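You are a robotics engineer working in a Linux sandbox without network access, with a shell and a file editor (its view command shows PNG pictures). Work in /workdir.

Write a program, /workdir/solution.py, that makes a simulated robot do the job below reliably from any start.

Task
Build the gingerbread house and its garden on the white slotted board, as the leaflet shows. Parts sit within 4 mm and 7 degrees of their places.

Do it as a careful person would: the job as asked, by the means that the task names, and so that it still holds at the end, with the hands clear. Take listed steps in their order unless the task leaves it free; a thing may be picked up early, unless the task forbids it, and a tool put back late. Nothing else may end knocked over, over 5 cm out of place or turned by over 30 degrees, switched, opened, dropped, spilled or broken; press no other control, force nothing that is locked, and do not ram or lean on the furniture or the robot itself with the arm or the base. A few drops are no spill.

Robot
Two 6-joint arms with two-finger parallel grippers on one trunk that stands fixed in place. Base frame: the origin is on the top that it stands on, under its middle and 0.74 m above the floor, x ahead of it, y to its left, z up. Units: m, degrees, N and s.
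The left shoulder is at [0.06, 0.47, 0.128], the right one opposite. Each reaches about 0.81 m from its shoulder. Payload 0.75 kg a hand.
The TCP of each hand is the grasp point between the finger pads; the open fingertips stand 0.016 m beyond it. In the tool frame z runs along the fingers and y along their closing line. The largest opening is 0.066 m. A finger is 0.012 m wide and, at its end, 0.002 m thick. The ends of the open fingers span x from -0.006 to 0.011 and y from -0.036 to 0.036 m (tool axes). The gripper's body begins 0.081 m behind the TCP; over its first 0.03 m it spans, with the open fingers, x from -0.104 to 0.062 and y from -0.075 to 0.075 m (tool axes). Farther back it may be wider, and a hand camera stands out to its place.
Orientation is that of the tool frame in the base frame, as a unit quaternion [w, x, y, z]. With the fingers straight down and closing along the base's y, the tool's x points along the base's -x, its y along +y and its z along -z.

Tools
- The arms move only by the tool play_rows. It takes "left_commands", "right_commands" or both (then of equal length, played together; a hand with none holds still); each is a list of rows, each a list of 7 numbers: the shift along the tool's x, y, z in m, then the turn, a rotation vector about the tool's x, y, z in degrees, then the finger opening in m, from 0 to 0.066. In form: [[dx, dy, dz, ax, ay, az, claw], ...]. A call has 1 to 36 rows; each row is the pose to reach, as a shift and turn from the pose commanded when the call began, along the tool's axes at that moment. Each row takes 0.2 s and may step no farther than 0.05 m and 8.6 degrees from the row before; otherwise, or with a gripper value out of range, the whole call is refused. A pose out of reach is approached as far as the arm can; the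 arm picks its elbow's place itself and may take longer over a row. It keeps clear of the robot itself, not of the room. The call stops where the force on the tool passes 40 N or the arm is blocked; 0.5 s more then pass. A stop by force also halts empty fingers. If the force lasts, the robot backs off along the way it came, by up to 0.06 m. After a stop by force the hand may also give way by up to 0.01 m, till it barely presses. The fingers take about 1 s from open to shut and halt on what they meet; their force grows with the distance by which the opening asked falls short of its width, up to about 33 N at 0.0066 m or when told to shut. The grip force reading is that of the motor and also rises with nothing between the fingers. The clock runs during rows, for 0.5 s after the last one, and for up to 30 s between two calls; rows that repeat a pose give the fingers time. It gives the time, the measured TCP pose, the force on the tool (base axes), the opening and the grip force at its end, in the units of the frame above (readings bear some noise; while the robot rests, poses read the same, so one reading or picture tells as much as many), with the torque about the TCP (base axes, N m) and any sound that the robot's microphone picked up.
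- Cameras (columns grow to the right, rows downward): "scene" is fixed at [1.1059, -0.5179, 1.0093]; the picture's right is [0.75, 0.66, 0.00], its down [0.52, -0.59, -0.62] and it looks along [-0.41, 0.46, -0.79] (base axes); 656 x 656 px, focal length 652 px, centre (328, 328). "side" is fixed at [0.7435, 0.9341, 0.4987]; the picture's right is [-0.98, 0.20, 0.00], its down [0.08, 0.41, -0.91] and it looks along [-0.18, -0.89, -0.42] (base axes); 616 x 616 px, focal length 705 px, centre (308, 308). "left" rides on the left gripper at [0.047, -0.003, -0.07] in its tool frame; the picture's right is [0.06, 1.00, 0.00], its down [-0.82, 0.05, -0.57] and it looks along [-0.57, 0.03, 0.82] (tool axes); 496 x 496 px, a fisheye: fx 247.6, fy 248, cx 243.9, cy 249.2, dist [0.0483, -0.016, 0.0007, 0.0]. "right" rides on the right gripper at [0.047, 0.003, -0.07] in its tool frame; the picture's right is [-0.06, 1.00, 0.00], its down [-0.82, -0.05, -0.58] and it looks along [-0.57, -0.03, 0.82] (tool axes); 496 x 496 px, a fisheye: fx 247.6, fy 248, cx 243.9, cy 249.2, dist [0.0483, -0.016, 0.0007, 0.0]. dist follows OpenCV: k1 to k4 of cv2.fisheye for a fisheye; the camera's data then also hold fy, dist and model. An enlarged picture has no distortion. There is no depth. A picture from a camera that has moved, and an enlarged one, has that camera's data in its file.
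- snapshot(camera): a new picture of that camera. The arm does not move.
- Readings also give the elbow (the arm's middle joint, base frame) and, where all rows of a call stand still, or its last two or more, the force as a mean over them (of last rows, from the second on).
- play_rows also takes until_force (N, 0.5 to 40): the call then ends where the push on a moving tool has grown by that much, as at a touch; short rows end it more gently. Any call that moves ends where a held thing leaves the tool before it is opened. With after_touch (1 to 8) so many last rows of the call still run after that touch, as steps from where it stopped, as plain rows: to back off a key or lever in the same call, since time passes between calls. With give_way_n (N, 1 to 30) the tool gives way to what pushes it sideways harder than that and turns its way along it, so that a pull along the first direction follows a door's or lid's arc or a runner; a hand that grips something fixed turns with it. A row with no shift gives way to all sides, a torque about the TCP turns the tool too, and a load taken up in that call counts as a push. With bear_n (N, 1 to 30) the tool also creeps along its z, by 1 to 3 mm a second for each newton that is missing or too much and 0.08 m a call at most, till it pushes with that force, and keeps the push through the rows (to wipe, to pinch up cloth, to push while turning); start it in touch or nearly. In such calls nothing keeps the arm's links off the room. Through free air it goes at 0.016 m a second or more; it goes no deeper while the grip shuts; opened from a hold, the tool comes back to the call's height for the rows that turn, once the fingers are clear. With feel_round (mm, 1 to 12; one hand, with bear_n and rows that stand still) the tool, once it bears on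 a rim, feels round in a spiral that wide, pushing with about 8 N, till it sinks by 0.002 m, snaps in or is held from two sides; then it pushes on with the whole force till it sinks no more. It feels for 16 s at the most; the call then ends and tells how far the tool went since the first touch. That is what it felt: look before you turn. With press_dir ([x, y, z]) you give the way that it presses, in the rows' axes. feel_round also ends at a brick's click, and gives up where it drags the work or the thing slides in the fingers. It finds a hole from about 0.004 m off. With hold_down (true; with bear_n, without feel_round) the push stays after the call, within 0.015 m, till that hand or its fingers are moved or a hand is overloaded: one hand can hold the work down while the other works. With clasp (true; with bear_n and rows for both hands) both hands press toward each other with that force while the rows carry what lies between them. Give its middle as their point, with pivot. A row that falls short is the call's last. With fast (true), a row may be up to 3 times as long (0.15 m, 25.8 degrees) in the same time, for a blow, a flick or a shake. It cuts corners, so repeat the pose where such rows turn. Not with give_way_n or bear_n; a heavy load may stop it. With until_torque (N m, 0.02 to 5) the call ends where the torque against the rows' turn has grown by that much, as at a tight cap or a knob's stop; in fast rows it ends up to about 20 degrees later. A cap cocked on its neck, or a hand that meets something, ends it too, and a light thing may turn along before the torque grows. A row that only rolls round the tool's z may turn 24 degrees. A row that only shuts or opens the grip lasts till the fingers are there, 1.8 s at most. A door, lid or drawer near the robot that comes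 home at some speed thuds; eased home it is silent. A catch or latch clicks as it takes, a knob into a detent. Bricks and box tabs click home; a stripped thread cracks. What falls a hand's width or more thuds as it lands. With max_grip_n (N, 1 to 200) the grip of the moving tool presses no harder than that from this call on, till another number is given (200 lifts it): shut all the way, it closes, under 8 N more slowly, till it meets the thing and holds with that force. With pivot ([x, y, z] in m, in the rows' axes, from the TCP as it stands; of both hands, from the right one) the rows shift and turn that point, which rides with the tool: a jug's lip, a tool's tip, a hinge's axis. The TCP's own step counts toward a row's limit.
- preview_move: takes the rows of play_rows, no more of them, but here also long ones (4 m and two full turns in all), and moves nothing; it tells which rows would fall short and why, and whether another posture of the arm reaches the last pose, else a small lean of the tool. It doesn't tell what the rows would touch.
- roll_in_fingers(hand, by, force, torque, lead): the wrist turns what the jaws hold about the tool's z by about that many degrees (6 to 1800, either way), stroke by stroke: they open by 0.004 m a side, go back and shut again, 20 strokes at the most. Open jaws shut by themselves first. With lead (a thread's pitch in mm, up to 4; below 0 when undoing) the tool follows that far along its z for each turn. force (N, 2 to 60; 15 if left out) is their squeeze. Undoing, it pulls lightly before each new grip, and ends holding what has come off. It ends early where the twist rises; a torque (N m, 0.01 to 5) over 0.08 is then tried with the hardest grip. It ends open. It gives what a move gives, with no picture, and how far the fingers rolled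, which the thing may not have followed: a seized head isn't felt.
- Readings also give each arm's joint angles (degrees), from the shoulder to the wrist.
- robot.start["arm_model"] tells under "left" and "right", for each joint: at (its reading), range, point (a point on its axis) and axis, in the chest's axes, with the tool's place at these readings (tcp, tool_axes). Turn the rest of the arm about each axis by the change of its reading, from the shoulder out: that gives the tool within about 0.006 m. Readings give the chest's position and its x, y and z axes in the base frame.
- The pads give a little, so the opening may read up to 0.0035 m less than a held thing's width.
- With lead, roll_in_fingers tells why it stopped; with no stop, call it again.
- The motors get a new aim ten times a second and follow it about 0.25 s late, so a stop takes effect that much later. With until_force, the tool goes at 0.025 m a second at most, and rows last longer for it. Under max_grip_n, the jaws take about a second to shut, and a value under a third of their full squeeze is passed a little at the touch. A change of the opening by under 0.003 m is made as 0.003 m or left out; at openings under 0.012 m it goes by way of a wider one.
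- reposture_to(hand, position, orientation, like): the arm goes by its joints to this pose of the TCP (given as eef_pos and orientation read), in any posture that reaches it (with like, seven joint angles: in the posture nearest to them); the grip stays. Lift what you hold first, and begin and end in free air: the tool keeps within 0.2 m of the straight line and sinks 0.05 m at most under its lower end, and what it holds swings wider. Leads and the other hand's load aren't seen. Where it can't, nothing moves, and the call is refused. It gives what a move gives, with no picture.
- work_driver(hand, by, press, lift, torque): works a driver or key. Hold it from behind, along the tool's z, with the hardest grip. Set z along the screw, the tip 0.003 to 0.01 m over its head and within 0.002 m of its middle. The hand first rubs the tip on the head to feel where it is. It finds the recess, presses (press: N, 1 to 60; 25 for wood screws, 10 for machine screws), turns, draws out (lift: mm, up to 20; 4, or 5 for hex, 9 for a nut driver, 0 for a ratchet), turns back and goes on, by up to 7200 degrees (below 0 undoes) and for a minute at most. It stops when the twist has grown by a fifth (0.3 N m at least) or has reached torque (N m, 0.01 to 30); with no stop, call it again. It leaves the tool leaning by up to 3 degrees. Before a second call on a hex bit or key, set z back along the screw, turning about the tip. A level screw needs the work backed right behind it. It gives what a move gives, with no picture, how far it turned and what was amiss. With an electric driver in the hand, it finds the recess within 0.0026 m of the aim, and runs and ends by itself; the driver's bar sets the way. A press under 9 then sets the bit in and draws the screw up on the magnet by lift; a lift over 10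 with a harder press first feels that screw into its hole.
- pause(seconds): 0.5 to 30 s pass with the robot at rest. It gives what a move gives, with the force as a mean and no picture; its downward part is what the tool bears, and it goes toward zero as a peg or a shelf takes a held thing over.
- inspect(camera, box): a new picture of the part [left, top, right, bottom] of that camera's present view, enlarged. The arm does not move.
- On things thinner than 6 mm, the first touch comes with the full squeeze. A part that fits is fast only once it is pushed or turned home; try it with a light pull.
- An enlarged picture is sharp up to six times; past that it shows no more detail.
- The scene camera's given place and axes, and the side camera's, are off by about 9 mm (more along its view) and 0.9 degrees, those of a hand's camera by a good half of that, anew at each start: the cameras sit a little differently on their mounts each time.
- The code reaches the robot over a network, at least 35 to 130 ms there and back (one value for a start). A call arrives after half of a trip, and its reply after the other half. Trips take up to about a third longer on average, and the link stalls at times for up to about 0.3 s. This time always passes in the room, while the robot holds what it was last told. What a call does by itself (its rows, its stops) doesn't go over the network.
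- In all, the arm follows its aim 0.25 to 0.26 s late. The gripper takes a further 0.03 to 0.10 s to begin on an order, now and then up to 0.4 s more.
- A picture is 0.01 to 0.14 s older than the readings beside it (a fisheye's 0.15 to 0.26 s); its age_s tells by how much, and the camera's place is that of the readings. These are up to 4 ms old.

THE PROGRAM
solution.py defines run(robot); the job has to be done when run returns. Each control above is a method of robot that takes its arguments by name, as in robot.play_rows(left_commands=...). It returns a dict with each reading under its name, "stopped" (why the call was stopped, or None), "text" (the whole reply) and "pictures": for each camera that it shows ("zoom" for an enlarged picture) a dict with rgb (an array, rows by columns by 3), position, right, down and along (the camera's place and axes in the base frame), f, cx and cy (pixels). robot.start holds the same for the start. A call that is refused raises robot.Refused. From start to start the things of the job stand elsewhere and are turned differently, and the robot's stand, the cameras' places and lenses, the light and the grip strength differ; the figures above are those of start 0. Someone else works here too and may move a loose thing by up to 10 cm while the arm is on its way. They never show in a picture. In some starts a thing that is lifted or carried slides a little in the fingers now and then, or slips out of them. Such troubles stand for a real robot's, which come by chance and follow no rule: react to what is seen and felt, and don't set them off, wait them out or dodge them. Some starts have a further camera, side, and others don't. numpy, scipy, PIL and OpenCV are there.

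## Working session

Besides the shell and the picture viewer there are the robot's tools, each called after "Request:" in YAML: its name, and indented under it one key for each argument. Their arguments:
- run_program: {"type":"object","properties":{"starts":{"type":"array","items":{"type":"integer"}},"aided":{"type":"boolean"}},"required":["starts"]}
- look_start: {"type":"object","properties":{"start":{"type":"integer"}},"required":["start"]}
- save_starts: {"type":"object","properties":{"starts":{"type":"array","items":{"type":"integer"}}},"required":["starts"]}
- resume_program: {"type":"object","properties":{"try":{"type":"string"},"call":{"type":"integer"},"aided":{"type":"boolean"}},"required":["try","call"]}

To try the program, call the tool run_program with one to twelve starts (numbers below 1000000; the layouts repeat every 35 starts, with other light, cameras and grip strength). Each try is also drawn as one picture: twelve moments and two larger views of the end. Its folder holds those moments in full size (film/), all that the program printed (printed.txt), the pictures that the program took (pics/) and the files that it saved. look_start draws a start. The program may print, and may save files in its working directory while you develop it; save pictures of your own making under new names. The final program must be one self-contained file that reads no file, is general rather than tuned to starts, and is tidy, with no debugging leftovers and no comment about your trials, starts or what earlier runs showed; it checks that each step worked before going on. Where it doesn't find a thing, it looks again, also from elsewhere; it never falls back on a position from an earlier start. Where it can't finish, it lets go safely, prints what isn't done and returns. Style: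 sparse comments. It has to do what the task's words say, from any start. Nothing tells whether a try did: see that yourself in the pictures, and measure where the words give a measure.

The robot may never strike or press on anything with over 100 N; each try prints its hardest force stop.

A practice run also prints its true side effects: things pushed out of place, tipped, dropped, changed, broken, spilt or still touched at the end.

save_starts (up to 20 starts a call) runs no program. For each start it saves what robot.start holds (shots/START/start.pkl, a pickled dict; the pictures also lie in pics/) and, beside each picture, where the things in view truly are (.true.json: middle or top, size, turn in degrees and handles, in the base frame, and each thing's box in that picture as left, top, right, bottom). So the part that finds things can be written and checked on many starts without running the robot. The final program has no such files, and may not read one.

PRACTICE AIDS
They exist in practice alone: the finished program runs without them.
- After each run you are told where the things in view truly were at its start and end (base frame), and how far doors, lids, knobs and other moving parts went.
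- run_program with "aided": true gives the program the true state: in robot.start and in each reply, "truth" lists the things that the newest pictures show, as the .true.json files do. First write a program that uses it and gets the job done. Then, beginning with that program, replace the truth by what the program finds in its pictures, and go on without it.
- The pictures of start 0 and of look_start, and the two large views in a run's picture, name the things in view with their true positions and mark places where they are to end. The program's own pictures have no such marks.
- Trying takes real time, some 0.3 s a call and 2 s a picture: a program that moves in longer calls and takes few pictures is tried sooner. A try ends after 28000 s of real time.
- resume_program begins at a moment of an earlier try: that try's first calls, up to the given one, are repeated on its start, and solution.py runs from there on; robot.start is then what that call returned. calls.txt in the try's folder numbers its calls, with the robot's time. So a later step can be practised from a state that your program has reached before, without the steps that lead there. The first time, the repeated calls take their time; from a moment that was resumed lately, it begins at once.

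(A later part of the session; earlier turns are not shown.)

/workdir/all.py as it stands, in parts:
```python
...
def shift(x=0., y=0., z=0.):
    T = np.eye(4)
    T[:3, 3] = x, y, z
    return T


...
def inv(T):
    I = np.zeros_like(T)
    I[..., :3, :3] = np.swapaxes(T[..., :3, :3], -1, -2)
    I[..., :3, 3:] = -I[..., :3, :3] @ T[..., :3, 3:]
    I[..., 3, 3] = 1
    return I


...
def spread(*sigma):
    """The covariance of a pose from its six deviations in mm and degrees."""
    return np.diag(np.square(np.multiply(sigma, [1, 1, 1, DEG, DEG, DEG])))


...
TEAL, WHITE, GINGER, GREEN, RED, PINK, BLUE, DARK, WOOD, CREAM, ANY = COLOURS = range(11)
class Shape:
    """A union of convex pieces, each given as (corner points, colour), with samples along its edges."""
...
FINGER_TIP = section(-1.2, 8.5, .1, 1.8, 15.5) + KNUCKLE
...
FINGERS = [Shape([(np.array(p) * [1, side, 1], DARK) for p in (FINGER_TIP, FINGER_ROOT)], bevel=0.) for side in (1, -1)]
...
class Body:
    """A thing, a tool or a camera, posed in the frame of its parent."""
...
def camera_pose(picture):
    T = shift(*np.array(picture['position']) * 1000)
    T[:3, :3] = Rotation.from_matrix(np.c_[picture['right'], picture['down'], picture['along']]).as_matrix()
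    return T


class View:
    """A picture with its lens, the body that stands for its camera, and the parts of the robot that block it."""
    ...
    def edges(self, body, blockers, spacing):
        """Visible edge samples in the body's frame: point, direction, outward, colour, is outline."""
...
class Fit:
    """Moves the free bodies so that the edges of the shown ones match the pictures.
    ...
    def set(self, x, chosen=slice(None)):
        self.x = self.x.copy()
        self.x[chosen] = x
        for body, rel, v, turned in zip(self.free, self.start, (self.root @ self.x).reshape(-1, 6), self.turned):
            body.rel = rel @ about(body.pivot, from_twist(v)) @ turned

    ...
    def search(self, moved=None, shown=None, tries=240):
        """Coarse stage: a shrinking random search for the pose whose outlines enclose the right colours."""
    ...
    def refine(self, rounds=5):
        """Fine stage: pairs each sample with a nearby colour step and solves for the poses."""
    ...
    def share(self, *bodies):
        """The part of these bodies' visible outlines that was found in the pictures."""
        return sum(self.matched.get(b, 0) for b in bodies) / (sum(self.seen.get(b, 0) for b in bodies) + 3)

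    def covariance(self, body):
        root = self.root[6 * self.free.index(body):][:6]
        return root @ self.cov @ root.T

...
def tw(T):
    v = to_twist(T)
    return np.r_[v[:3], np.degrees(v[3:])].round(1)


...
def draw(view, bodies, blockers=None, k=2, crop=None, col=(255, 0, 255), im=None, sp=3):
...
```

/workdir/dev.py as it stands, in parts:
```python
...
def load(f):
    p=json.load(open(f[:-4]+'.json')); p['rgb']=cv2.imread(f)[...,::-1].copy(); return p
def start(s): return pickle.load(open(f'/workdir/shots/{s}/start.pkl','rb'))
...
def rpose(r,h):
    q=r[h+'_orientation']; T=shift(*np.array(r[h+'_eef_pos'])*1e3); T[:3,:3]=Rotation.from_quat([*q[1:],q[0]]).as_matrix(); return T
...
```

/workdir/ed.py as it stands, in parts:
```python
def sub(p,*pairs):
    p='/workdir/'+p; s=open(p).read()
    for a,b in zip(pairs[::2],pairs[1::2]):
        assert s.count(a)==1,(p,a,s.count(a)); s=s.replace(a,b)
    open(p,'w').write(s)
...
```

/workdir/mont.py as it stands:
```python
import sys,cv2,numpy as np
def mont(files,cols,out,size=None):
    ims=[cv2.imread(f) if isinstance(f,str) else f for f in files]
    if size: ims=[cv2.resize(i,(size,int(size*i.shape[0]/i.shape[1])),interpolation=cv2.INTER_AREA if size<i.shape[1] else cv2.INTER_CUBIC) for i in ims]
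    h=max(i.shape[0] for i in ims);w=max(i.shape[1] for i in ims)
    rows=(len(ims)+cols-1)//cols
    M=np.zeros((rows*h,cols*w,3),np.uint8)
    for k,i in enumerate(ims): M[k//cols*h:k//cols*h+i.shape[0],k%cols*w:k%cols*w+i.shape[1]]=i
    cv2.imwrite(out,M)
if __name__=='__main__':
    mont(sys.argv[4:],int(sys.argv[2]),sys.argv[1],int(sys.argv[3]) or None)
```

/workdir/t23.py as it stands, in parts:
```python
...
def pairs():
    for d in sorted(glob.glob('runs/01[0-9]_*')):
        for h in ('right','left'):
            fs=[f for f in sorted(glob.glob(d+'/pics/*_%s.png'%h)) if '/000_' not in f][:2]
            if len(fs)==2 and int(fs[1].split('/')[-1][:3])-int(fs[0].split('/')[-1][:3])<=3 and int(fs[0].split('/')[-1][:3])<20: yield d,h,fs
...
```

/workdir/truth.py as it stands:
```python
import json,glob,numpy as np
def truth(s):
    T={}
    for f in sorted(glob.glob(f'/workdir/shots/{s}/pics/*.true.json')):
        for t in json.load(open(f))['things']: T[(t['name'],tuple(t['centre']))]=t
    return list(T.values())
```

View /workdir/v/a.png

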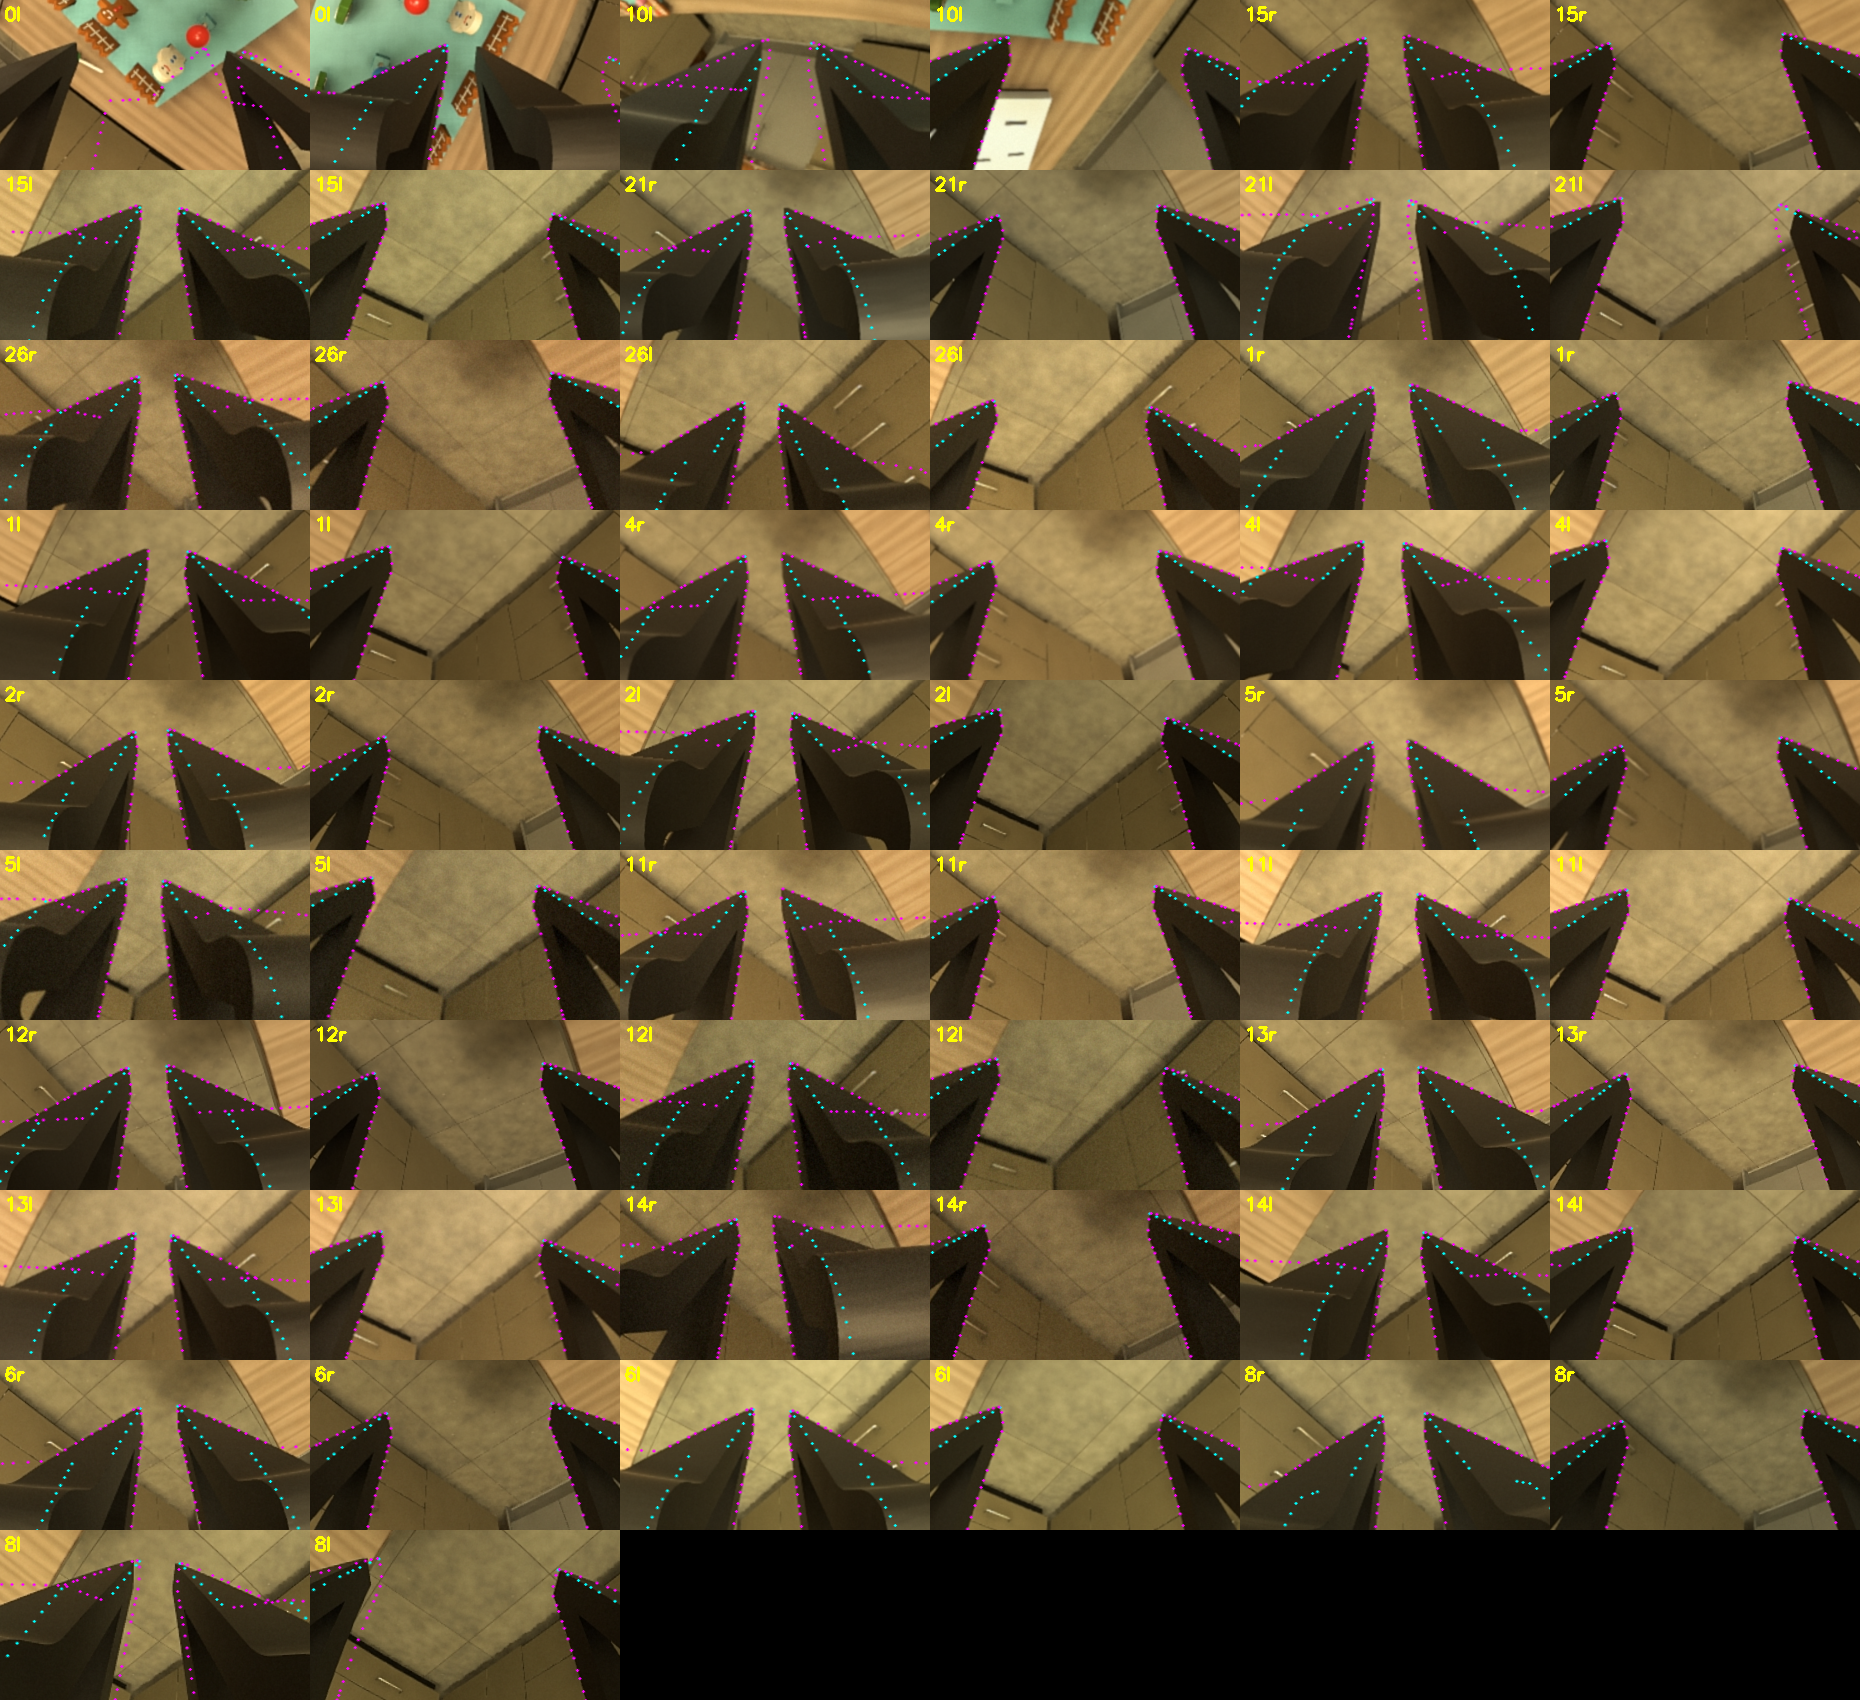

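```bash
cd /workdir; cat dev.py lg.sh show.py cpinfo.py ed.py; ls runs; ls runs/017_start13 | head -30; du -sh runs; df -h . | tail -1
```

```text
import os
os.environ['OMP_NUM_THREADS']=os.environ['OPENBLAS_NUM_THREADS']='1'
import glob,json,pickle,time,sys
_src=''.join(open(f).read() for f in sorted(glob.glob('/workdir/src/[a-y]_*.py')))+open('/workdir/src/z_debug.txt').read()
open('/workdir/all.py','w').write(_src)
exec(compile(_src,'/workdir/all.py','exec'))
_LOG['f']=sys.stdout; _LOG['save']=False
from mont import mont
from truth import truth
def load(f):
    p=json.load(open(f[:-4]+'.json')); p['rgb']=cv2.imread(f)[...,::-1].copy(); return p
def start(s): return pickle.load(open(f'/workdir/shots/{s}/start.pkl','rb'))
def true_world(s):
    T=truth(s); b=[t for t in T if 'board' in t['name']][0]
    board=Body('board',at(b['centre'][0]*1e3,b['centre'][1]*1e3,0,b['yaw'])); B=[board]
    for rack,(k1,k2) in (('house rack',('door','ridge')),('garden rack',('notched tree','pointed tree'))):
        P=[np.array([t for t in T if k in t['name']][0]['centre'][:2])*1e3 for k in (k1,k2)]
        Q=[dict(RACK_SEATS[rack])[k][:2,3] for k in (k1,k2)]
        yaw=np.arctan2(*(P[1]-P[0])[::-1])-np.arctan2(*(Q[1]-Q[0])[::-1]); R=turn(2,yaw)
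        c=(P[0]+P[1])/2-R[:2,:2]@(Q[0]+Q[1])/2
        r=Body(rack,shift(*c)@R); B.append(r)
        B+=[Body(k,r.T@S,r) for k,S in RACK_SEATS[rack] if k in TAB]
    return B
def rpose(r,h):
    q=r[h+'_orientation']; T=shift(*np.array(r[h+'_eef_pos'])*1e3); T[:3,:3]=Rotation.from_quat([*q[1:],q[0]]).as_matrix(); return T
_s=start(0); camera_pose_rel=inv(rpose(_s,'right'))@camera_pose(_s['pictures']['right'])
def rec(run,n):
    d=pickle.load(open(glob.glob(f'/workdir/runs/{run}*/rec%03d.pkl'%n)[0],'rb')); V=[]
    for v in d['views']:
        p=dict(rgb=cv2.imdecode(v['jpg'],1)[...,::-1],f=v['f'][0],fy=v['f'][1],cx=v['c'][0]+.5,cy=v['c'][1]+.5,dist=v['dist'],model='fisheye' if v['dist'] is not None else None)
        S=[Body('arm',T,None,(FINGERS+PALM+LINKS)[i]) for T,i,m in v.get('shade',())]
        for b,x in zip(S,v.get('shade',())): b.margin=x[2]
        if 'shade' not in v and v['dist'] is not None: S=[Body('arm',v['T']@inv(camera_pose_rel)@shift(y=s*33),None,f) for s,f in zip((1,-1),FINGERS)]
        V.append(View(p,Body('camera',v['T']),S))
    B=[Body(k,T) for k,T in d['things']]; A=[]
    for T,w,*_ in d['arms'].values():
        A+=[Body('finger',T@shift(y=s*w/2),None,f) for s,f in zip((1,-1),FINGERS)]+[Body('palm',T,None,p) for p in PALM[1:]]
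    return V,B,A,d
#!/bin/bash
# lg.sh RUN [regex] [from] [to]
awk -v a=${3:-0} -v b=${4:-999999} '$1+0>=a && $1+0<=b' /workdir/runs/$1/log.txt | grep -v -E '^ *[0-9]+ #' | grep -E "${2:-.}" | sed -E 's/ +/ /g; s/\[ /[/g; s/ \]/]/g; s/\. / /g; s/\.\]/]/g' | cut -c1-${W:-190}
# show.py RUN size N[:view] ... : overlays of recorded fits
from dev import *
ims=[]; size=int(sys.argv[2])
for a in sys.argv[3:]:
    raw=a.endswith('r'); a=a.rstrip('r'); run=sys.argv[1]
    if '/' in a: run,a=a.split('/')
    V,B,A,d=rec(run,int(a.split(':')[0]))
    for v in (V if ':' not in a else [V[int(a.split(':')[1])]]):
        im=draw(v,[] if raw else B+[],B+(A if not v.shade else []),sp=5); cv2.putText(im,a,(8,40),0,1.3,(0,255,255),3); ims.append(im)
mont(ims,min(len(ims),1980//size),'v/a.png',size)
from dev import *
class Fake:
    class Refused(Exception): pass
    def __init__(s,n): s.start=start(n)
def cp(p): return restore(Counter(Fake(0)),p if p.endswith('pkl') else glob.glob('/workdir/runs/%s*/cp_%s.pkl'%tuple(p.split(':')))[0])
if __name__=='__main__':
  for p in sys.argv[1:]:
    job=cp(p)
    for b in job.things: print('%-15s'%b.kind,b.centre,'yaw %.1f tilt %.1f'%(np.degrees(yaw_of(b.T)),np.degrees(np.arccos(np.clip(b.T[2,2],-1,1)))),b.parent and b.parent.kind)
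    for a in job.arms.values(): print(a.name,np.degrees(a.error[:6]),a.error[6:9],np.degrees(a.error[9:11]),a.error[11:16],np.degrees(a.error[16:]))
def sub(p,*pairs):
    p='/workdir/'+p; s=open(p).read()
    for a,b in zip(pairs[::2],pairs[1::2]):
        assert s.count(a)==1,(p,a,s.count(a)); s=s.replace(a,b)
    open(p,'w').write(s)
def between(p,a,b,new):
    p='/workdir/'+p; s=open(p).read(); assert s.count(a)==1,(a,s.count(a)); i=s.index(a); j=s.index(b,i+1) if b else len(s)
    open(p,'w').write(s[:i]+new+s[j:])
003_start0
004_start0
005_start0
006_start0
006_start35
007_start0
007_start35
008_start0
009_start0
010_start5
010_start9
011_start0
011_start10
011_start3
011_start7
012_start15
012_start21
013_start26
014_start1
014_start4
015_start2
015_start5
016_start11
016_start12
016_start2
016_start5
017_start13
017_start14
017_start6
017_start8
calls.txt
cp_garden.pkl
cp_house.pkl
cp_step0.pkl
cp_step1.pkl
cp_step10.pkl
cp_step11.pkl
cp_step12.pkl
cp_step2.pkl
cp_step3.pkl
cp_step4.pkl
cp_step5.pkl
cp_step6.pkl
cp_step7.pkl
cp_step8.pkl
cp_step9.pkl
cp_survey.pkl
cp_trouble460.pkl
cp_trouble478.pkl
cp_trouble496.pkl
film
film.png
log.txt
pics
printed.txt
rec001.pkl
rec002.pkl
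rec003.pkl
rec004.pkl
rec005.pkl
1.8G	runs
/dev/vda        252G  3.6G   78G   5% /
```

```bash
cd /workdir; cat > t24.py <<'E'
from dev import *
def pairs():
    for d in sorted(glob.glob('runs/01[2-9]_*')):
        for h in ('right','left'):
            fs=[f for f in sorted(glob.glob(d+'/pics/*_%s.png'%h)) if '/000_' not in f][:2]
            if len(fs)==2 and int(fs[1].split('/')[-1][:3])-int(fs[0].split('/')[-1][:3])<=3 and int(fs[0].split('/')[-1][:3])<20: yield d,h,fs
s0=start(0); nom={h:inv(rpose(s0,h))@camera_pose(s0['pictures'][h]) for h in ('left','right')}
ims=[]; seen=set(); R=[]
for d,h,fs in pairs():
    key=(d.split('start')[1],h)
    if key in seen: continue
    seen.add(key)
    cam=Body('camera',nom[h])
    V=[View(load(f),cam) for f in fs]; t=time.time(); res=[]
    for v,o in (V,V[::-1]): v.maps={(DARK,0):np.clip((o.tone-v.tone).mean(2)/8-.5,0,1)}
    for off in [np.zeros(3)]+list(np.r_[np.eye(3),-np.eye(3)]*6):
        cam.rel=shift(*off)@nom[h]; cam.cov=spread(4,4,4,.4,.4,.4); sh=[]; FF=[]
        for v,w in ((V[0],66.),(V[1],14.5),(V[0],66.)):
            F=[Body('finger',shift(y=s*w/2),None,f) for s,f in zip((1,-1),FINGERS)]; FF.append((v,F))
            fit=Fit([v],F,{cam:cam.cov,**{f:spread(0,.4,0,0,0,0) for f in F}},F).search().refine()
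            cam.cov=fit.covariance(cam)+spread(1.5,1.5,1.5,.1,.1,.1); sh.append(fit.share(*F))
        res.append((sum(sh[1:]),cam.rel,sh,FF))
    res.sort(key=lambda r:-r[0])
    print(key,'%.1f'%(time.time()-t),*['%.2f %s'%(r[0],r[1][:3,3].round(1)) for r in res[:3]],'| worst %.2f'%res[-1][0], tw(inv(nom[h])@res[0][1])[3:])
    cam.rel=res[0][1]; R.append(cam.rel[:3,3]-nom[h][:3,3])
    if key in (('21','left'),('8','left'),('13','left'),('5','right')):
      for v,F in res[0][3][1:]: 
        ims.append(draw(v,F,k=2,crop=(60,140,430,400),sp=5)); cv2.putText(ims[-1],'%s%s'%(key[0],h[0]),(4,20),0,.6,(0,255,255),2)
print(np.mean(R,0),np.std(R,0))
cv2.imwrite('v/a.png',np.vstack([np.hstack(ims[i:i+2]) for i in range(0,len(ims),2)]))
E
python3 t24.py; grep -h calibrate runs/017*/log.txt
```

```text
('15', 'right') 0.8 1.43 [ 44.5   6.1 -68. ] 1.41 [ 44.5   6.2 -67.9] 1.40 [ 44.5   6.2 -67.9] | worst 1.39 [-0.5 -0.3 -0.3]
('15', 'left') 0.8 1.33 [ 46.   -5.3 -72.7] 1.33 [ 46.1  -5.2 -73. ] 1.33 [ 46.1  -5.2 -72.9] | worst 1.32 [-0.1  0.5 -0.3]
('21', 'right') 0.9 1.31 [ 49.3   5.8 -76.9] 1.30 [ 49.4   6.  -77. ] 1.24 [ 49.4   5.8 -77.1] | worst 1.16 [-0.4 -0.4  0.1]
('21', 'left') 0.8 1.32 [ 42.6  -4.2 -69.3] 1.32 [ 42.6  -4.1 -69.3] 1.31 [ 42.7  -4.1 -69.3] | worst 1.30 [ 0.1  0.2 -0.2]
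('26', 'right') 0.8 1.36 [ 45.2   1.2 -73.6] 1.35 [ 45.2   1.1 -73.5] 1.35 [ 45.2   1.3 -73.6] | worst 1.34 [ 0.4 -0.2 -0. ]
('26', 'left') 0.9 1.33 [ 58.9   1.2 -74.2] 1.31 [ 59.1   1.  -74.6] 1.31 [ 59.1   0.9 -74.6] | worst 1.30 [-0.1  0.4  0.3]
('1', 'right') 0.8 1.53 [ 47.8   3.2 -67. ] 1.51 [ 47.8   3.2 -67.2] 1.51 [ 47.8   3.2 -67.2] | worst 1.50 [-0.4 -0.1  0.5]
('1', 'left') 0.9 1.36 [ 45.8  -7.4 -68.6] 1.34 [ 45.6  -7.3 -68.2] 1.34 [ 45.6  -7.4 -68.2] | worst 1.34 [-0.3 -0.  -0.1]
('4', 'right') 0.9 1.42 [ 48.6   5.4 -70.2] 1.42 [ 48.6   5.3 -70.3] 1.42 [ 48.6   5.4 -70.3] | worst 1.35 [-0.3  0.5  0.3]
('4', 'left') 0.8 1.42 [ 42.5   1.6 -68.1] 1.41 [ 42.5   1.6 -68. ] 1.41 [ 42.5   1.6 -68. ] | worst 1.38 [-0.  -0.   0.4]
('2', 'right') 1.1 1.30 [ 55.    3.4 -78.2] 1.28 [ 55.    3.5 -78.2] 1.27 [ 55.4   3.3 -78.9] | worst 0.97 [-0.2  0.1  0.6]
('2', 'left') 0.9 1.34 [ 44.3  -2.8 -72.6] 1.33 [ 45.   -2.1 -74.1] 1.32 [ 44.7  -2.7 -73.5] | worst 0.92 [-0.2  0.4  0.1]
('5', 'right') 0.9 1.44 [ 57.3   4.5 -73.6] 1.44 [ 57.2   4.6 -73.5] 1.43 [ 57.2   4.5 -73.6] | worst 1.43 [-0.2  0.  -0.1]
('5', 'left') 0.9 1.37 [ 45.4   1.8 -74.9] 1.30 [ 45.5   1.9 -75.7] 1.24 [ 42.4   3.2 -69.1] | worst 1.20 [-0.7 -0.2 -0.1]
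('11', 'right') 1.1 1.39 [ 49.1   6.8 -75.5] 1.38 [ 49.1   6.9 -75.5] 1.38 [ 49.1   6.8 -75.6] | worst 1.30 [-0.4 -0.2  0.4]
('11', 'left') 1.0 1.37 [ 44.7  -8.4 -63.1] 1.32 [ 48.7  -5.2 -75. ] 1.32 [ 48.7  -5.2 -75.1] | worst 1.29 [ 0.1  0.7 -0.9]
('12', 'right') 0.9 1.49 [ 48.7   4.6 -70.3] 1.48 [ 48.7   4.5 -70.3] 1.47 [ 48.7   4.5 -70.4] | worst 1.46 [0.1 0.1 0.1]
('12', 'left') 1.0 1.42 [ 48.   -1.7 -70.6] 1.42 [ 47.9  -1.8 -70.4] 1.42 [ 48.   -1.6 -70.6] | worst 1.41 [-0.4  0.1 -0.2]
('13', 'right') 0.9 1.47 [ 49.5  -0.4 -69.6] 1.47 [ 49.6  -0.5 -69.6] 1.47 [ 49.5  -0.5 -69.7] | worst 1.46 [-0.1  0.1  0.1]
('13', 'left') 1.1 1.31 [ 49.9  -2.8 -75.8] 1.29 [ 49.6  -2.5 -74.4] 1.28 [ 49.4  -2.7 -74.4] | worst 1.26 [ 0.3  0.3 -0.2]
('14', 'right') 1.1 1.44 [ 43.1   9.7 -75.5] 1.43 [ 42.8   9.7 -75.4] 1.41 [ 43.    9.6 -75.6] | worst 1.36 [-0.2 -0.2  0.6]
('14', 'left') 1.0 1.34 [ 47.8  -6.9 -73.1] 1.32 [ 47.7  -7.  -73. ] 1.32 [ 47.6  -6.9 -72.9] | worst 1.29 [-0. -0.  0.]
('6', 'right') 0.9 1.51 [ 49.6   0.2 -69.8] 1.49 [ 50.7   0.4 -72.4] 1.49 [ 50.6   0.5 -72.4] | worst 1.48 [-0.4  0.   0.4]
('6', 'left') 0.9 1.48 [ 51.5  -1.8 -73.2] 1.48 [ 51.6  -1.9 -73.3] 1.48 [ 51.5  -1.9 -73.2] | worst 1.45 [ 0.1 -0.1  0.1]
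('8', 'right') 1.0 1.58 [ 47.3  -1.3 -60.9] 1.57 [ 47.3  -1.3 -61. ] 1.57 [ 47.4  -1.3 -61.2] | worst 1.56 [0.3 0.1 0.5]
('8', 'left') 0.9 1.10 [ 38.9  -1.5 -66. ] 1.09 [ 39.   -1.7 -65.2] 1.03 [ 42.5  -4.2 -69. ] | worst 0.66 [-0.1 -0.2 -0. ]
[ 0.7  -0.12 -0.79] [4.6  3.42 4.1 ]
  11  calibrate right 0.74 [ 49.31  -0.04 -69.04] [np.float64(32.807123000674004), np.float64(-32.73064718434195)]
  14  calibrate right 0.61 [ 48.88   0.71 -68.72] [np.float64(7.281750941911961), np.float64(-7.736142228867342)]
  28  calibrate left 0.64 [ 46.58   0.51 -64.99] [np.float64(32.88362810588743), np.float64(-32.992115256308054)]
  31  calibrate left 0.69 [ 45.86  -0.69 -64.57] [np.float64(7.7613103324587875), np.float64(-6.98033549449536)]
  11  calibrate right 0.54 [ 43.87   8.81 -68.68] [np.float64(32.7695329756814), np.float64(-32.97951162782248)]
  14  calibrate right 0.54 [ 43.13   8.52 -68.5 ] [np.float64(7.585000837081012), np.float64(-7.422192704688463)]
  25  calibrate left 0.65 [ 47.04  -6.78 -71.39] [np.float64(32.73481256397229), np.float64(-32.549209996078154)]
  28  calibrate left 0.62 [ 47.27  -6.38 -71.26] [np.float64(7.2026266529976715), np.float64(-7.462182607149251)]
  12  calibrate right 0.74 [ 50.08   0.71 -71.51] [np.float64(32.884581790483345), np.float64(-32.79810954431129)]
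  15  calibrate right 0.61 [ 49.92   1.4  -71.56] [np.float64(7.836723655029466), np.float64(-8.324511737376797)]
  23  calibrate left 0.72 [ 50.87  -1.93 -71.72] [np.float64(32.65171894449567), np.float64(-32.72238436656146)]
  26  calibrate left 0.56 [ 50.59  -2.67 -71.49] [np.float64(8.341212922456759), np.float64(-7.823024895972784)]
  13  calibrate right 0.78 [ 47.85  -1.05 -61.74] [np.float64(33.008540147515674), np.float64(-32.86449870463891)]
  16  calibrate right 0.62 [ 47.36  -0.38 -61.37] [np.float64(7.750655019501088), np.float64(-8.21914969123668)]
  28  calibrate left 0.29 [ 44.14  -5.76 -69.3 ] [np.float64(32.953803805067295), np.float64(-32.898473280016816)]
  31  calibrate left 0.42 [ 52.12  -7.44 -66.36] [np.float64(7.215141411506777), np.float64(-7.101034370630548)]
```

```bash
cd /workdir; python3 - <<'E'
from ed import *
sub('t24.py',"    cam=Body('camera',nom[h])\n","    s0=start(int(key[0])); nom[h]=inv(rpose(s0,h))@camera_pose(s0['pictures'][h]); cam=Body('camera',nom[h])\n",
"if key in (('21','left'),('8','left'),('13','left'),('5','right')):\n      for v,F in res[0][3][1:]: \n","if key in (('11','left'),('8','left'),('13','left')):\n      for v,F in res[0][3][1:]: \n",
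"print(key,'%.1f'%(time.time()-t),","print(key,nom[h][:3,3].round(1),","for r in res[:3]]","for r in (res[0],res[3],res[-1])]","'| worst %.2f'%res[-1][0], ","")
E
python3 t24.py
```

```text
('15', 'right') [ 48.3   2.7 -70.6] 1.43 [ 44.5   6.1 -67.9] 1.40 [ 44.5   6.2 -67.9] 1.39 [ 44.5   6.2 -67.9] [-0.6 -0.3 -0.3]
('15', 'left') [ 47.1  -4.3 -70.1] 1.34 [ 46.   -5.4 -72.7] 1.33 [ 46.   -5.2 -72.8] 1.31 [ 45.8  -5.3 -72.5] [-0.2  0.4 -0.3]
('21', 'right') [ 47.9   3.2 -70.3] 1.19 [ 49.9   5.4 -78. ] 1.17 [ 49.7   5.3 -77.8] 1.16 [ 49.7   5.3 -77.8] [-0.5 -0.1  0.2]
('21', 'left') [ 47.5  -3.6 -70.2] 1.33 [ 42.4  -4.5 -68.8] 1.31 [ 42.7  -4.2 -69.3] 1.30 [ 42.6  -4.3 -69.2] [ 0.1  0.3 -0.1]
('26', 'right') [ 46.6   3.4 -70.5] 1.37 [ 45.2   1.1 -73.6] 1.34 [ 45.1   1.2 -73.5] 1.32 [ 45.1   1.2 -73.5] [ 0.3  0.  -0.1]
('26', 'left') [ 48.2  -2.1 -70.1] 1.31 [ 59.1   1.  -74.6] 1.31 [ 59.    1.1 -74.4] 1.29 [ 59.    0.9 -74.5] [-0.2  0.5  0.5]
('1', 'right') [ 46.7   1.9 -70.6] 1.51 [ 47.8   3.2 -67.2] 1.50 [ 47.7   3.3 -67. ] 1.49 [ 47.9   3.2 -67.3] [-0.5 -0.   0.5]
('1', 'left') [ 46.6  -1.7 -69.9] 1.35 [ 45.5  -7.3 -68.2] 1.34 [ 45.6  -7.3 -68.2] 1.33 [ 45.6  -7.4 -68.2] [-0.4 -0.  -0.1]
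('4', 'right') [ 47.7   2.2 -70.4] 1.41 [ 48.6   5.4 -70.2] 1.38 [ 48.5   5.5 -70.1] 1.37 [ 48.7   5.6 -70.8] [-0.3  0.6  0.3]
('4', 'left') [ 46.   -3.2 -70.1] 1.42 [ 42.5   1.6 -68.1] 1.40 [ 42.4   1.6 -68. ] 1.38 [ 42.4   1.6 -68. ] [-0.   0.   0.6]
('2', 'right') [ 46.7   2.7 -70.2] 1.28 [ 55.    3.5 -78.2] 1.23 [ 55.3   3.4 -78.9] 0.96 [ 55.7   2.6 -67.6] [-0.3 -0.   0.5]
('2', 'left') [ 47.7  -1.9 -70.1] 1.36 [ 44.5  -3.1 -73. ] 1.35 [ 45.   -2.3 -74.1] 0.96 [ 42.2  -4.4 -72.4] [-0.3  0.4  0.1]
('5', 'right') [ 48.    2.8 -70.2] 1.44 [ 57.2   4.6 -73.5] 1.43 [ 57.3   4.5 -73.6] 1.20 [ 57.7   4.3 -68. ] [-0.2 -0.  -0. ]
('5', 'left') [ 47.6  -3.9 -70.1] 1.36 [ 45.3   1.8 -75. ] 1.24 [ 42.4   3.2 -69. ] 1.21 [ 42.4   3.1 -69.1] [-0.7 -0.2  0.1]
('11', 'right') [ 46.8   3.6 -69.8] 1.54 [ 44.9  10.1 -63.2] 1.34 [ 49.    6.8 -75.4] 1.31 [ 49.4   6.7 -76.2] [-0.8 -0.6  1.3]
('11', 'left') [ 48.2  -2.4 -70.4] 1.38 [ 44.7  -8.5 -63.2] 1.32 [ 48.7  -5.2 -75.1] 1.32 [ 48.6  -5.3 -75. ] [ 0.1  0.6 -0.9]
('12', 'right') [ 46.5   2.7 -70.6] 1.50 [ 48.2   4.7 -69.4] 1.47 [ 48.3   4.6 -69.6] 1.41 [ 48.7   4.6 -70.4] [ 0.1  0.1 -0. ]
('12', 'left') [ 47.6  -1.9 -69.9] 1.44 [ 47.9  -1.7 -70.3] 1.40 [ 48.   -1.7 -70.7] 1.39 [ 48.   -1.7 -70.7] [-0.5  0.1 -0.2]
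('13', 'right') [ 47.2   2.2 -70.6] 1.47 [ 49.6  -0.5 -69.6] 1.46 [ 49.6  -0.4 -69.7] 1.44 [ 49.5  -0.2 -69.5] [-0.   0.3  0. ]
('13', 'left') [ 46.1  -2.6 -70.1] 1.31 [ 50.   -2.8 -75.8] 1.27 [ 49.6  -2.8 -74.5] 1.26 [ 49.7  -2.7 -74.7] [ 0.3  0.3 -0. ]
('14', 'right') [ 47.9   2.7 -69.7] 1.43 [ 43.1   9.7 -75.5] 1.41 [ 43.    9.6 -75.6] 1.40 [ 42.9   9.6 -75.5] [-0.3 -0.3  0.5]
('14', 'left') [ 47.   -1.4 -70.2] 1.33 [ 47.6  -7.  -73. ] 1.32 [ 47.7  -6.9 -73. ] 1.31 [ 47.6  -7.  -72.7] [-0.  -0.1  0. ]
('6', 'right') [ 47.9   3.2 -70.7] 1.49 [ 50.6   0.5 -72.4] 1.48 [ 50.6   0.5 -72.3] 1.46 [ 49.9   0.4 -70.4] [-0.4  0.   0.5]
('6', 'left') [ 47.7  -4.  -69.9] 1.48 [ 51.6  -1.9 -73.5] 1.46 [ 51.4  -1.8 -73.1] 1.46 [ 51.2  -1.8 -72.6] [ 0.  -0.   0.2]
('8', 'right') [ 47.9   3.2 -70.6] 1.57 [ 47.3  -1.2 -61. ] 1.56 [ 47.3  -1.3 -61. ] 1.55 [ 47.3  -1.3 -61. ] [0.4 0.  0.5]
('8', 'left') [ 47.6  -4.1 -69.9] 1.11 [ 38.8  -1.7 -65.9] 1.05 [ 39.3  -1.6 -65.7] 1.01 [ 42.6  -4.  -69.4] [-0.  -0.2 -0. ]
[ 0.28  0.52 -0.61] [4.42 3.61 4.45]
```

View /workdir/v/a.png

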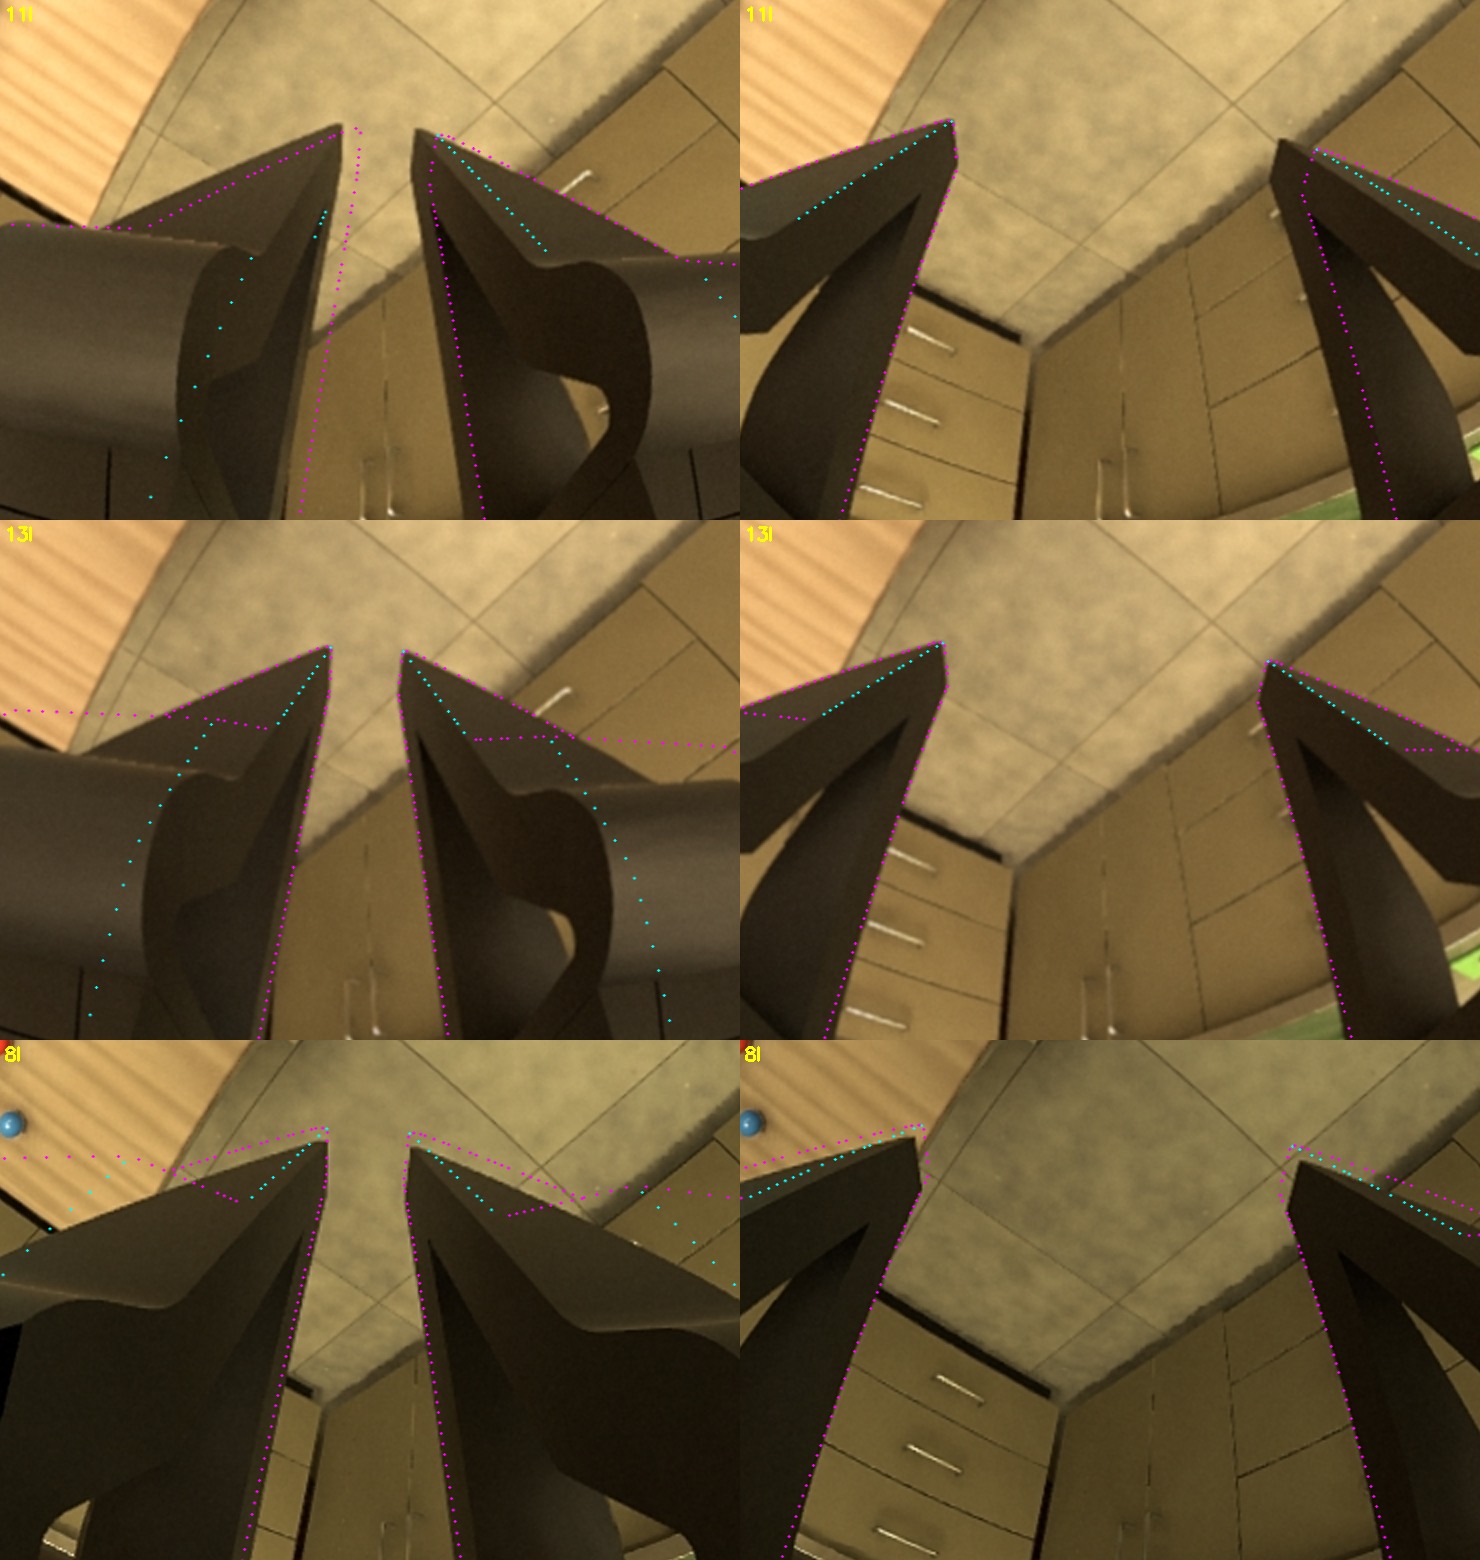

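```bash
cd /workdir; python3 - <<'E'
from ed import *
sub('t24.py',"ims=[]; seen","TIPS=[Shape([(np.array(FINGER_TIP)*[1,s,1],DARK)],bevel=0.,step=.7) for s in (1,-1)]\nfor t in TIPS: t.edges=t.edges[t.edges[:,2]>-24]\nims=[]; seen","zip((1,-1),FINGERS)","zip((1,-1),TIPS)","(('11','left'),('8','left'),('13','left'))","(('11','left'),('8','left'),('21','right'))")
E
python3 t24.py
```

```text
('15', 'right') [ 48.3   2.7 -70.6] 1.95 [ 44.5   6.  -68.6] 1.95 [ 44.5   6.1 -68.6] 1.95 [ 44.5   6.1 -68.7] [-0.3 -0.3 -0.3]
('15', 'left') [ 47.1  -4.3 -70.1] 1.92 [ 45.3  -5.3 -71.8] 1.92 [ 45.4  -5.3 -71.8] 1.92 [ 45.3  -5.4 -71.8] [ 0.   0.4 -0.3]
('21', 'right') [ 47.9   3.2 -70.3] 1.95 [ 48.9   5.4 -76.3] 1.94 [ 48.8   5.4 -76.2] 1.94 [ 48.9   5.4 -76.2] [-0.2 -0.2  0.2]
('21', 'left') [ 47.5  -3.6 -70.2] 1.92 [ 42.1  -4.2 -69. ] 1.91 [ 42.1  -4.2 -69. ] 1.91 [ 42.1  -4.2 -69. ] [ 0.4  0.1 -0.1]
('26', 'right') [ 46.6   3.4 -70.5] 1.95 [ 44.5   1.3 -72.7] 1.95 [ 44.5   1.3 -72.7] 1.95 [ 44.5   1.3 -72.7] [ 0.6 -0.1 -0.1]
('26', 'left') [ 48.2  -2.1 -70.1] 1.91 [ 58.5   0.5 -74.1] 1.90 [ 58.5   0.6 -74. ] 1.90 [ 58.5   0.4 -74. ] [0.  0.7 0.4]
('1', 'right') [ 46.7   1.9 -70.6] 1.94 [ 47.6   3.3 -67.4] 1.94 [ 47.6   3.3 -67.3] 1.94 [ 47.6   3.3 -67.4] [-0.3 -0.1  0.5]
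('1', 'left') [ 46.6  -1.7 -69.9] 1.94 [ 45.5  -7.1 -68.3] 1.94 [ 45.5  -7.1 -68.2] 1.94 [ 45.5  -7.1 -68.3] [-0.2 -0.2 -0.1]
('4', 'right') [ 47.7   2.2 -70.4] 1.95 [ 48.4   5.3 -70.5] 1.95 [ 48.5   5.3 -70.6] 1.95 [ 48.5   5.3 -70.6] [-0.1  0.6  0.3]
('4', 'left') [ 46.   -3.2 -70.1] 1.93 [ 42.4   1.6 -68.6] 1.92 [ 42.4   1.5 -68.6] 1.92 [ 42.4   1.5 -68.6] [0.2 0.  0.6]
('2', 'right') [ 46.7   2.7 -70.2] 1.95 [ 54.1   3.5 -76.6] 1.95 [ 54.1   3.4 -76.6] 1.94 [ 54.1   3.4 -76.7] [-0.1 -0.1  0.5]
('2', 'left') [ 47.7  -1.9 -70.1] 1.92 [ 44.2  -2.2 -72.9] 1.92 [ 44.2  -2.2 -73. ] 1.58 [ 41.5   0.5 -66.1] [-0.  -0.   0.1]
('5', 'right') [ 48.    2.8 -70.2] 1.95 [ 56.8   4.2 -73. ] 1.95 [ 56.7   4.2 -73. ] 1.95 [ 56.8   4.2 -73. ] [-0.1  0.2 -0.1]
('5', 'left') [ 47.6  -3.9 -70.1] 1.93 [ 44.8   1.8 -74.4] 1.92 [ 44.9   1.8 -74.4] 1.91 [ 44.9   1.8 -74.4] [-0.5 -0.2  0.1]
('11', 'right') [ 46.8   3.6 -69.8] 1.93 [ 48.6   6.7 -74.9] 1.93 [ 48.6   6.7 -74.8] 1.93 [ 48.6   6.7 -74.9] [-0.2 -0.1  0.3]
('11', 'left') [ 48.2  -2.4 -70.4] 1.93 [ 48.1  -5.2 -74. ] 1.93 [ 48.1  -5.2 -74. ] 1.92 [ 48.1  -5.1 -74.1] [0.6 0.3 0.1]
('12', 'right') [ 46.5   2.7 -70.6] 1.95 [ 48.1   4.5 -69.9] 1.95 [ 48.1   4.4 -69.9] 1.95 [ 48.1   4.5 -69.9] [ 0.3  0.2 -0. ]
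('12', 'left') [ 47.6  -1.9 -69.9] 1.94 [ 47.7  -1.8 -70.5] 1.94 [ 47.7  -1.7 -70.6] 1.94 [ 47.7  -1.8 -70.6] [-0.3  0.2 -0.2]
('13', 'right') [ 47.2   2.2 -70.6] 1.95 [ 49.2  -0.4 -69.6] 1.95 [ 49.2  -0.4 -69.5] 1.95 [ 49.3  -0.4 -69.6] [0.2 0.2 0. ]
('13', 'left') [ 46.1  -2.6 -70.1] 1.91 [ 48.9  -2.7 -73.8] 1.90 [ 48.9  -2.7 -73.9] 1.90 [ 48.9  -2.7 -73.9] [ 0.5  0.3 -0. ]
('14', 'right') [ 47.9   2.7 -69.7] 1.94 [ 42.4   9.6 -74.8] 1.93 [ 42.4   9.5 -74.8] 1.93 [ 42.4   9.5 -74.9] [ 0.  -0.3  0.5]
('14', 'left') [ 47.   -1.4 -70.2] 1.90 [ 47.1  -7.  -72.5] 1.89 [ 47.2  -6.9 -72.5] 1.89 [ 47.2  -6.9 -72.6] [ 0.1 -0.   0. ]
('6', 'right') [ 47.9   3.2 -70.7] 1.95 [ 50.1   0.2 -71.6] 1.95 [ 50.1   0.2 -71.6] 1.95 [ 50.1   0.2 -71.7] [-0.2  0.1  0.5]
('6', 'left') [ 47.7  -4.  -69.9] 1.93 [ 50.9  -1.7 -72.5] 1.93 [ 50.9  -1.7 -72.5] 1.93 [ 50.9  -1.7 -72.6] [ 0.3 -0.1  0.2]
('8', 'right') [ 47.9   3.2 -70.6] 1.94 [ 47.4  -1.2 -61.8] 1.94 [ 47.4  -1.2 -61.8] 1.93 [ 47.8  -1.3 -62.4] [ 0.6 -0.   0.5]
('8', 'left') [ 47.6  -4.1 -69.9] 1.51 [ 38.5  -1.8 -65.7] 1.45 [ 42.6  -4.4 -70. ] 1.44 [ 38.7  -2.  -67.4] [ 0.3 -0.1 -0.2]
[ 0.15  0.53 -1.15] [4.24 3.18 3.45]
```

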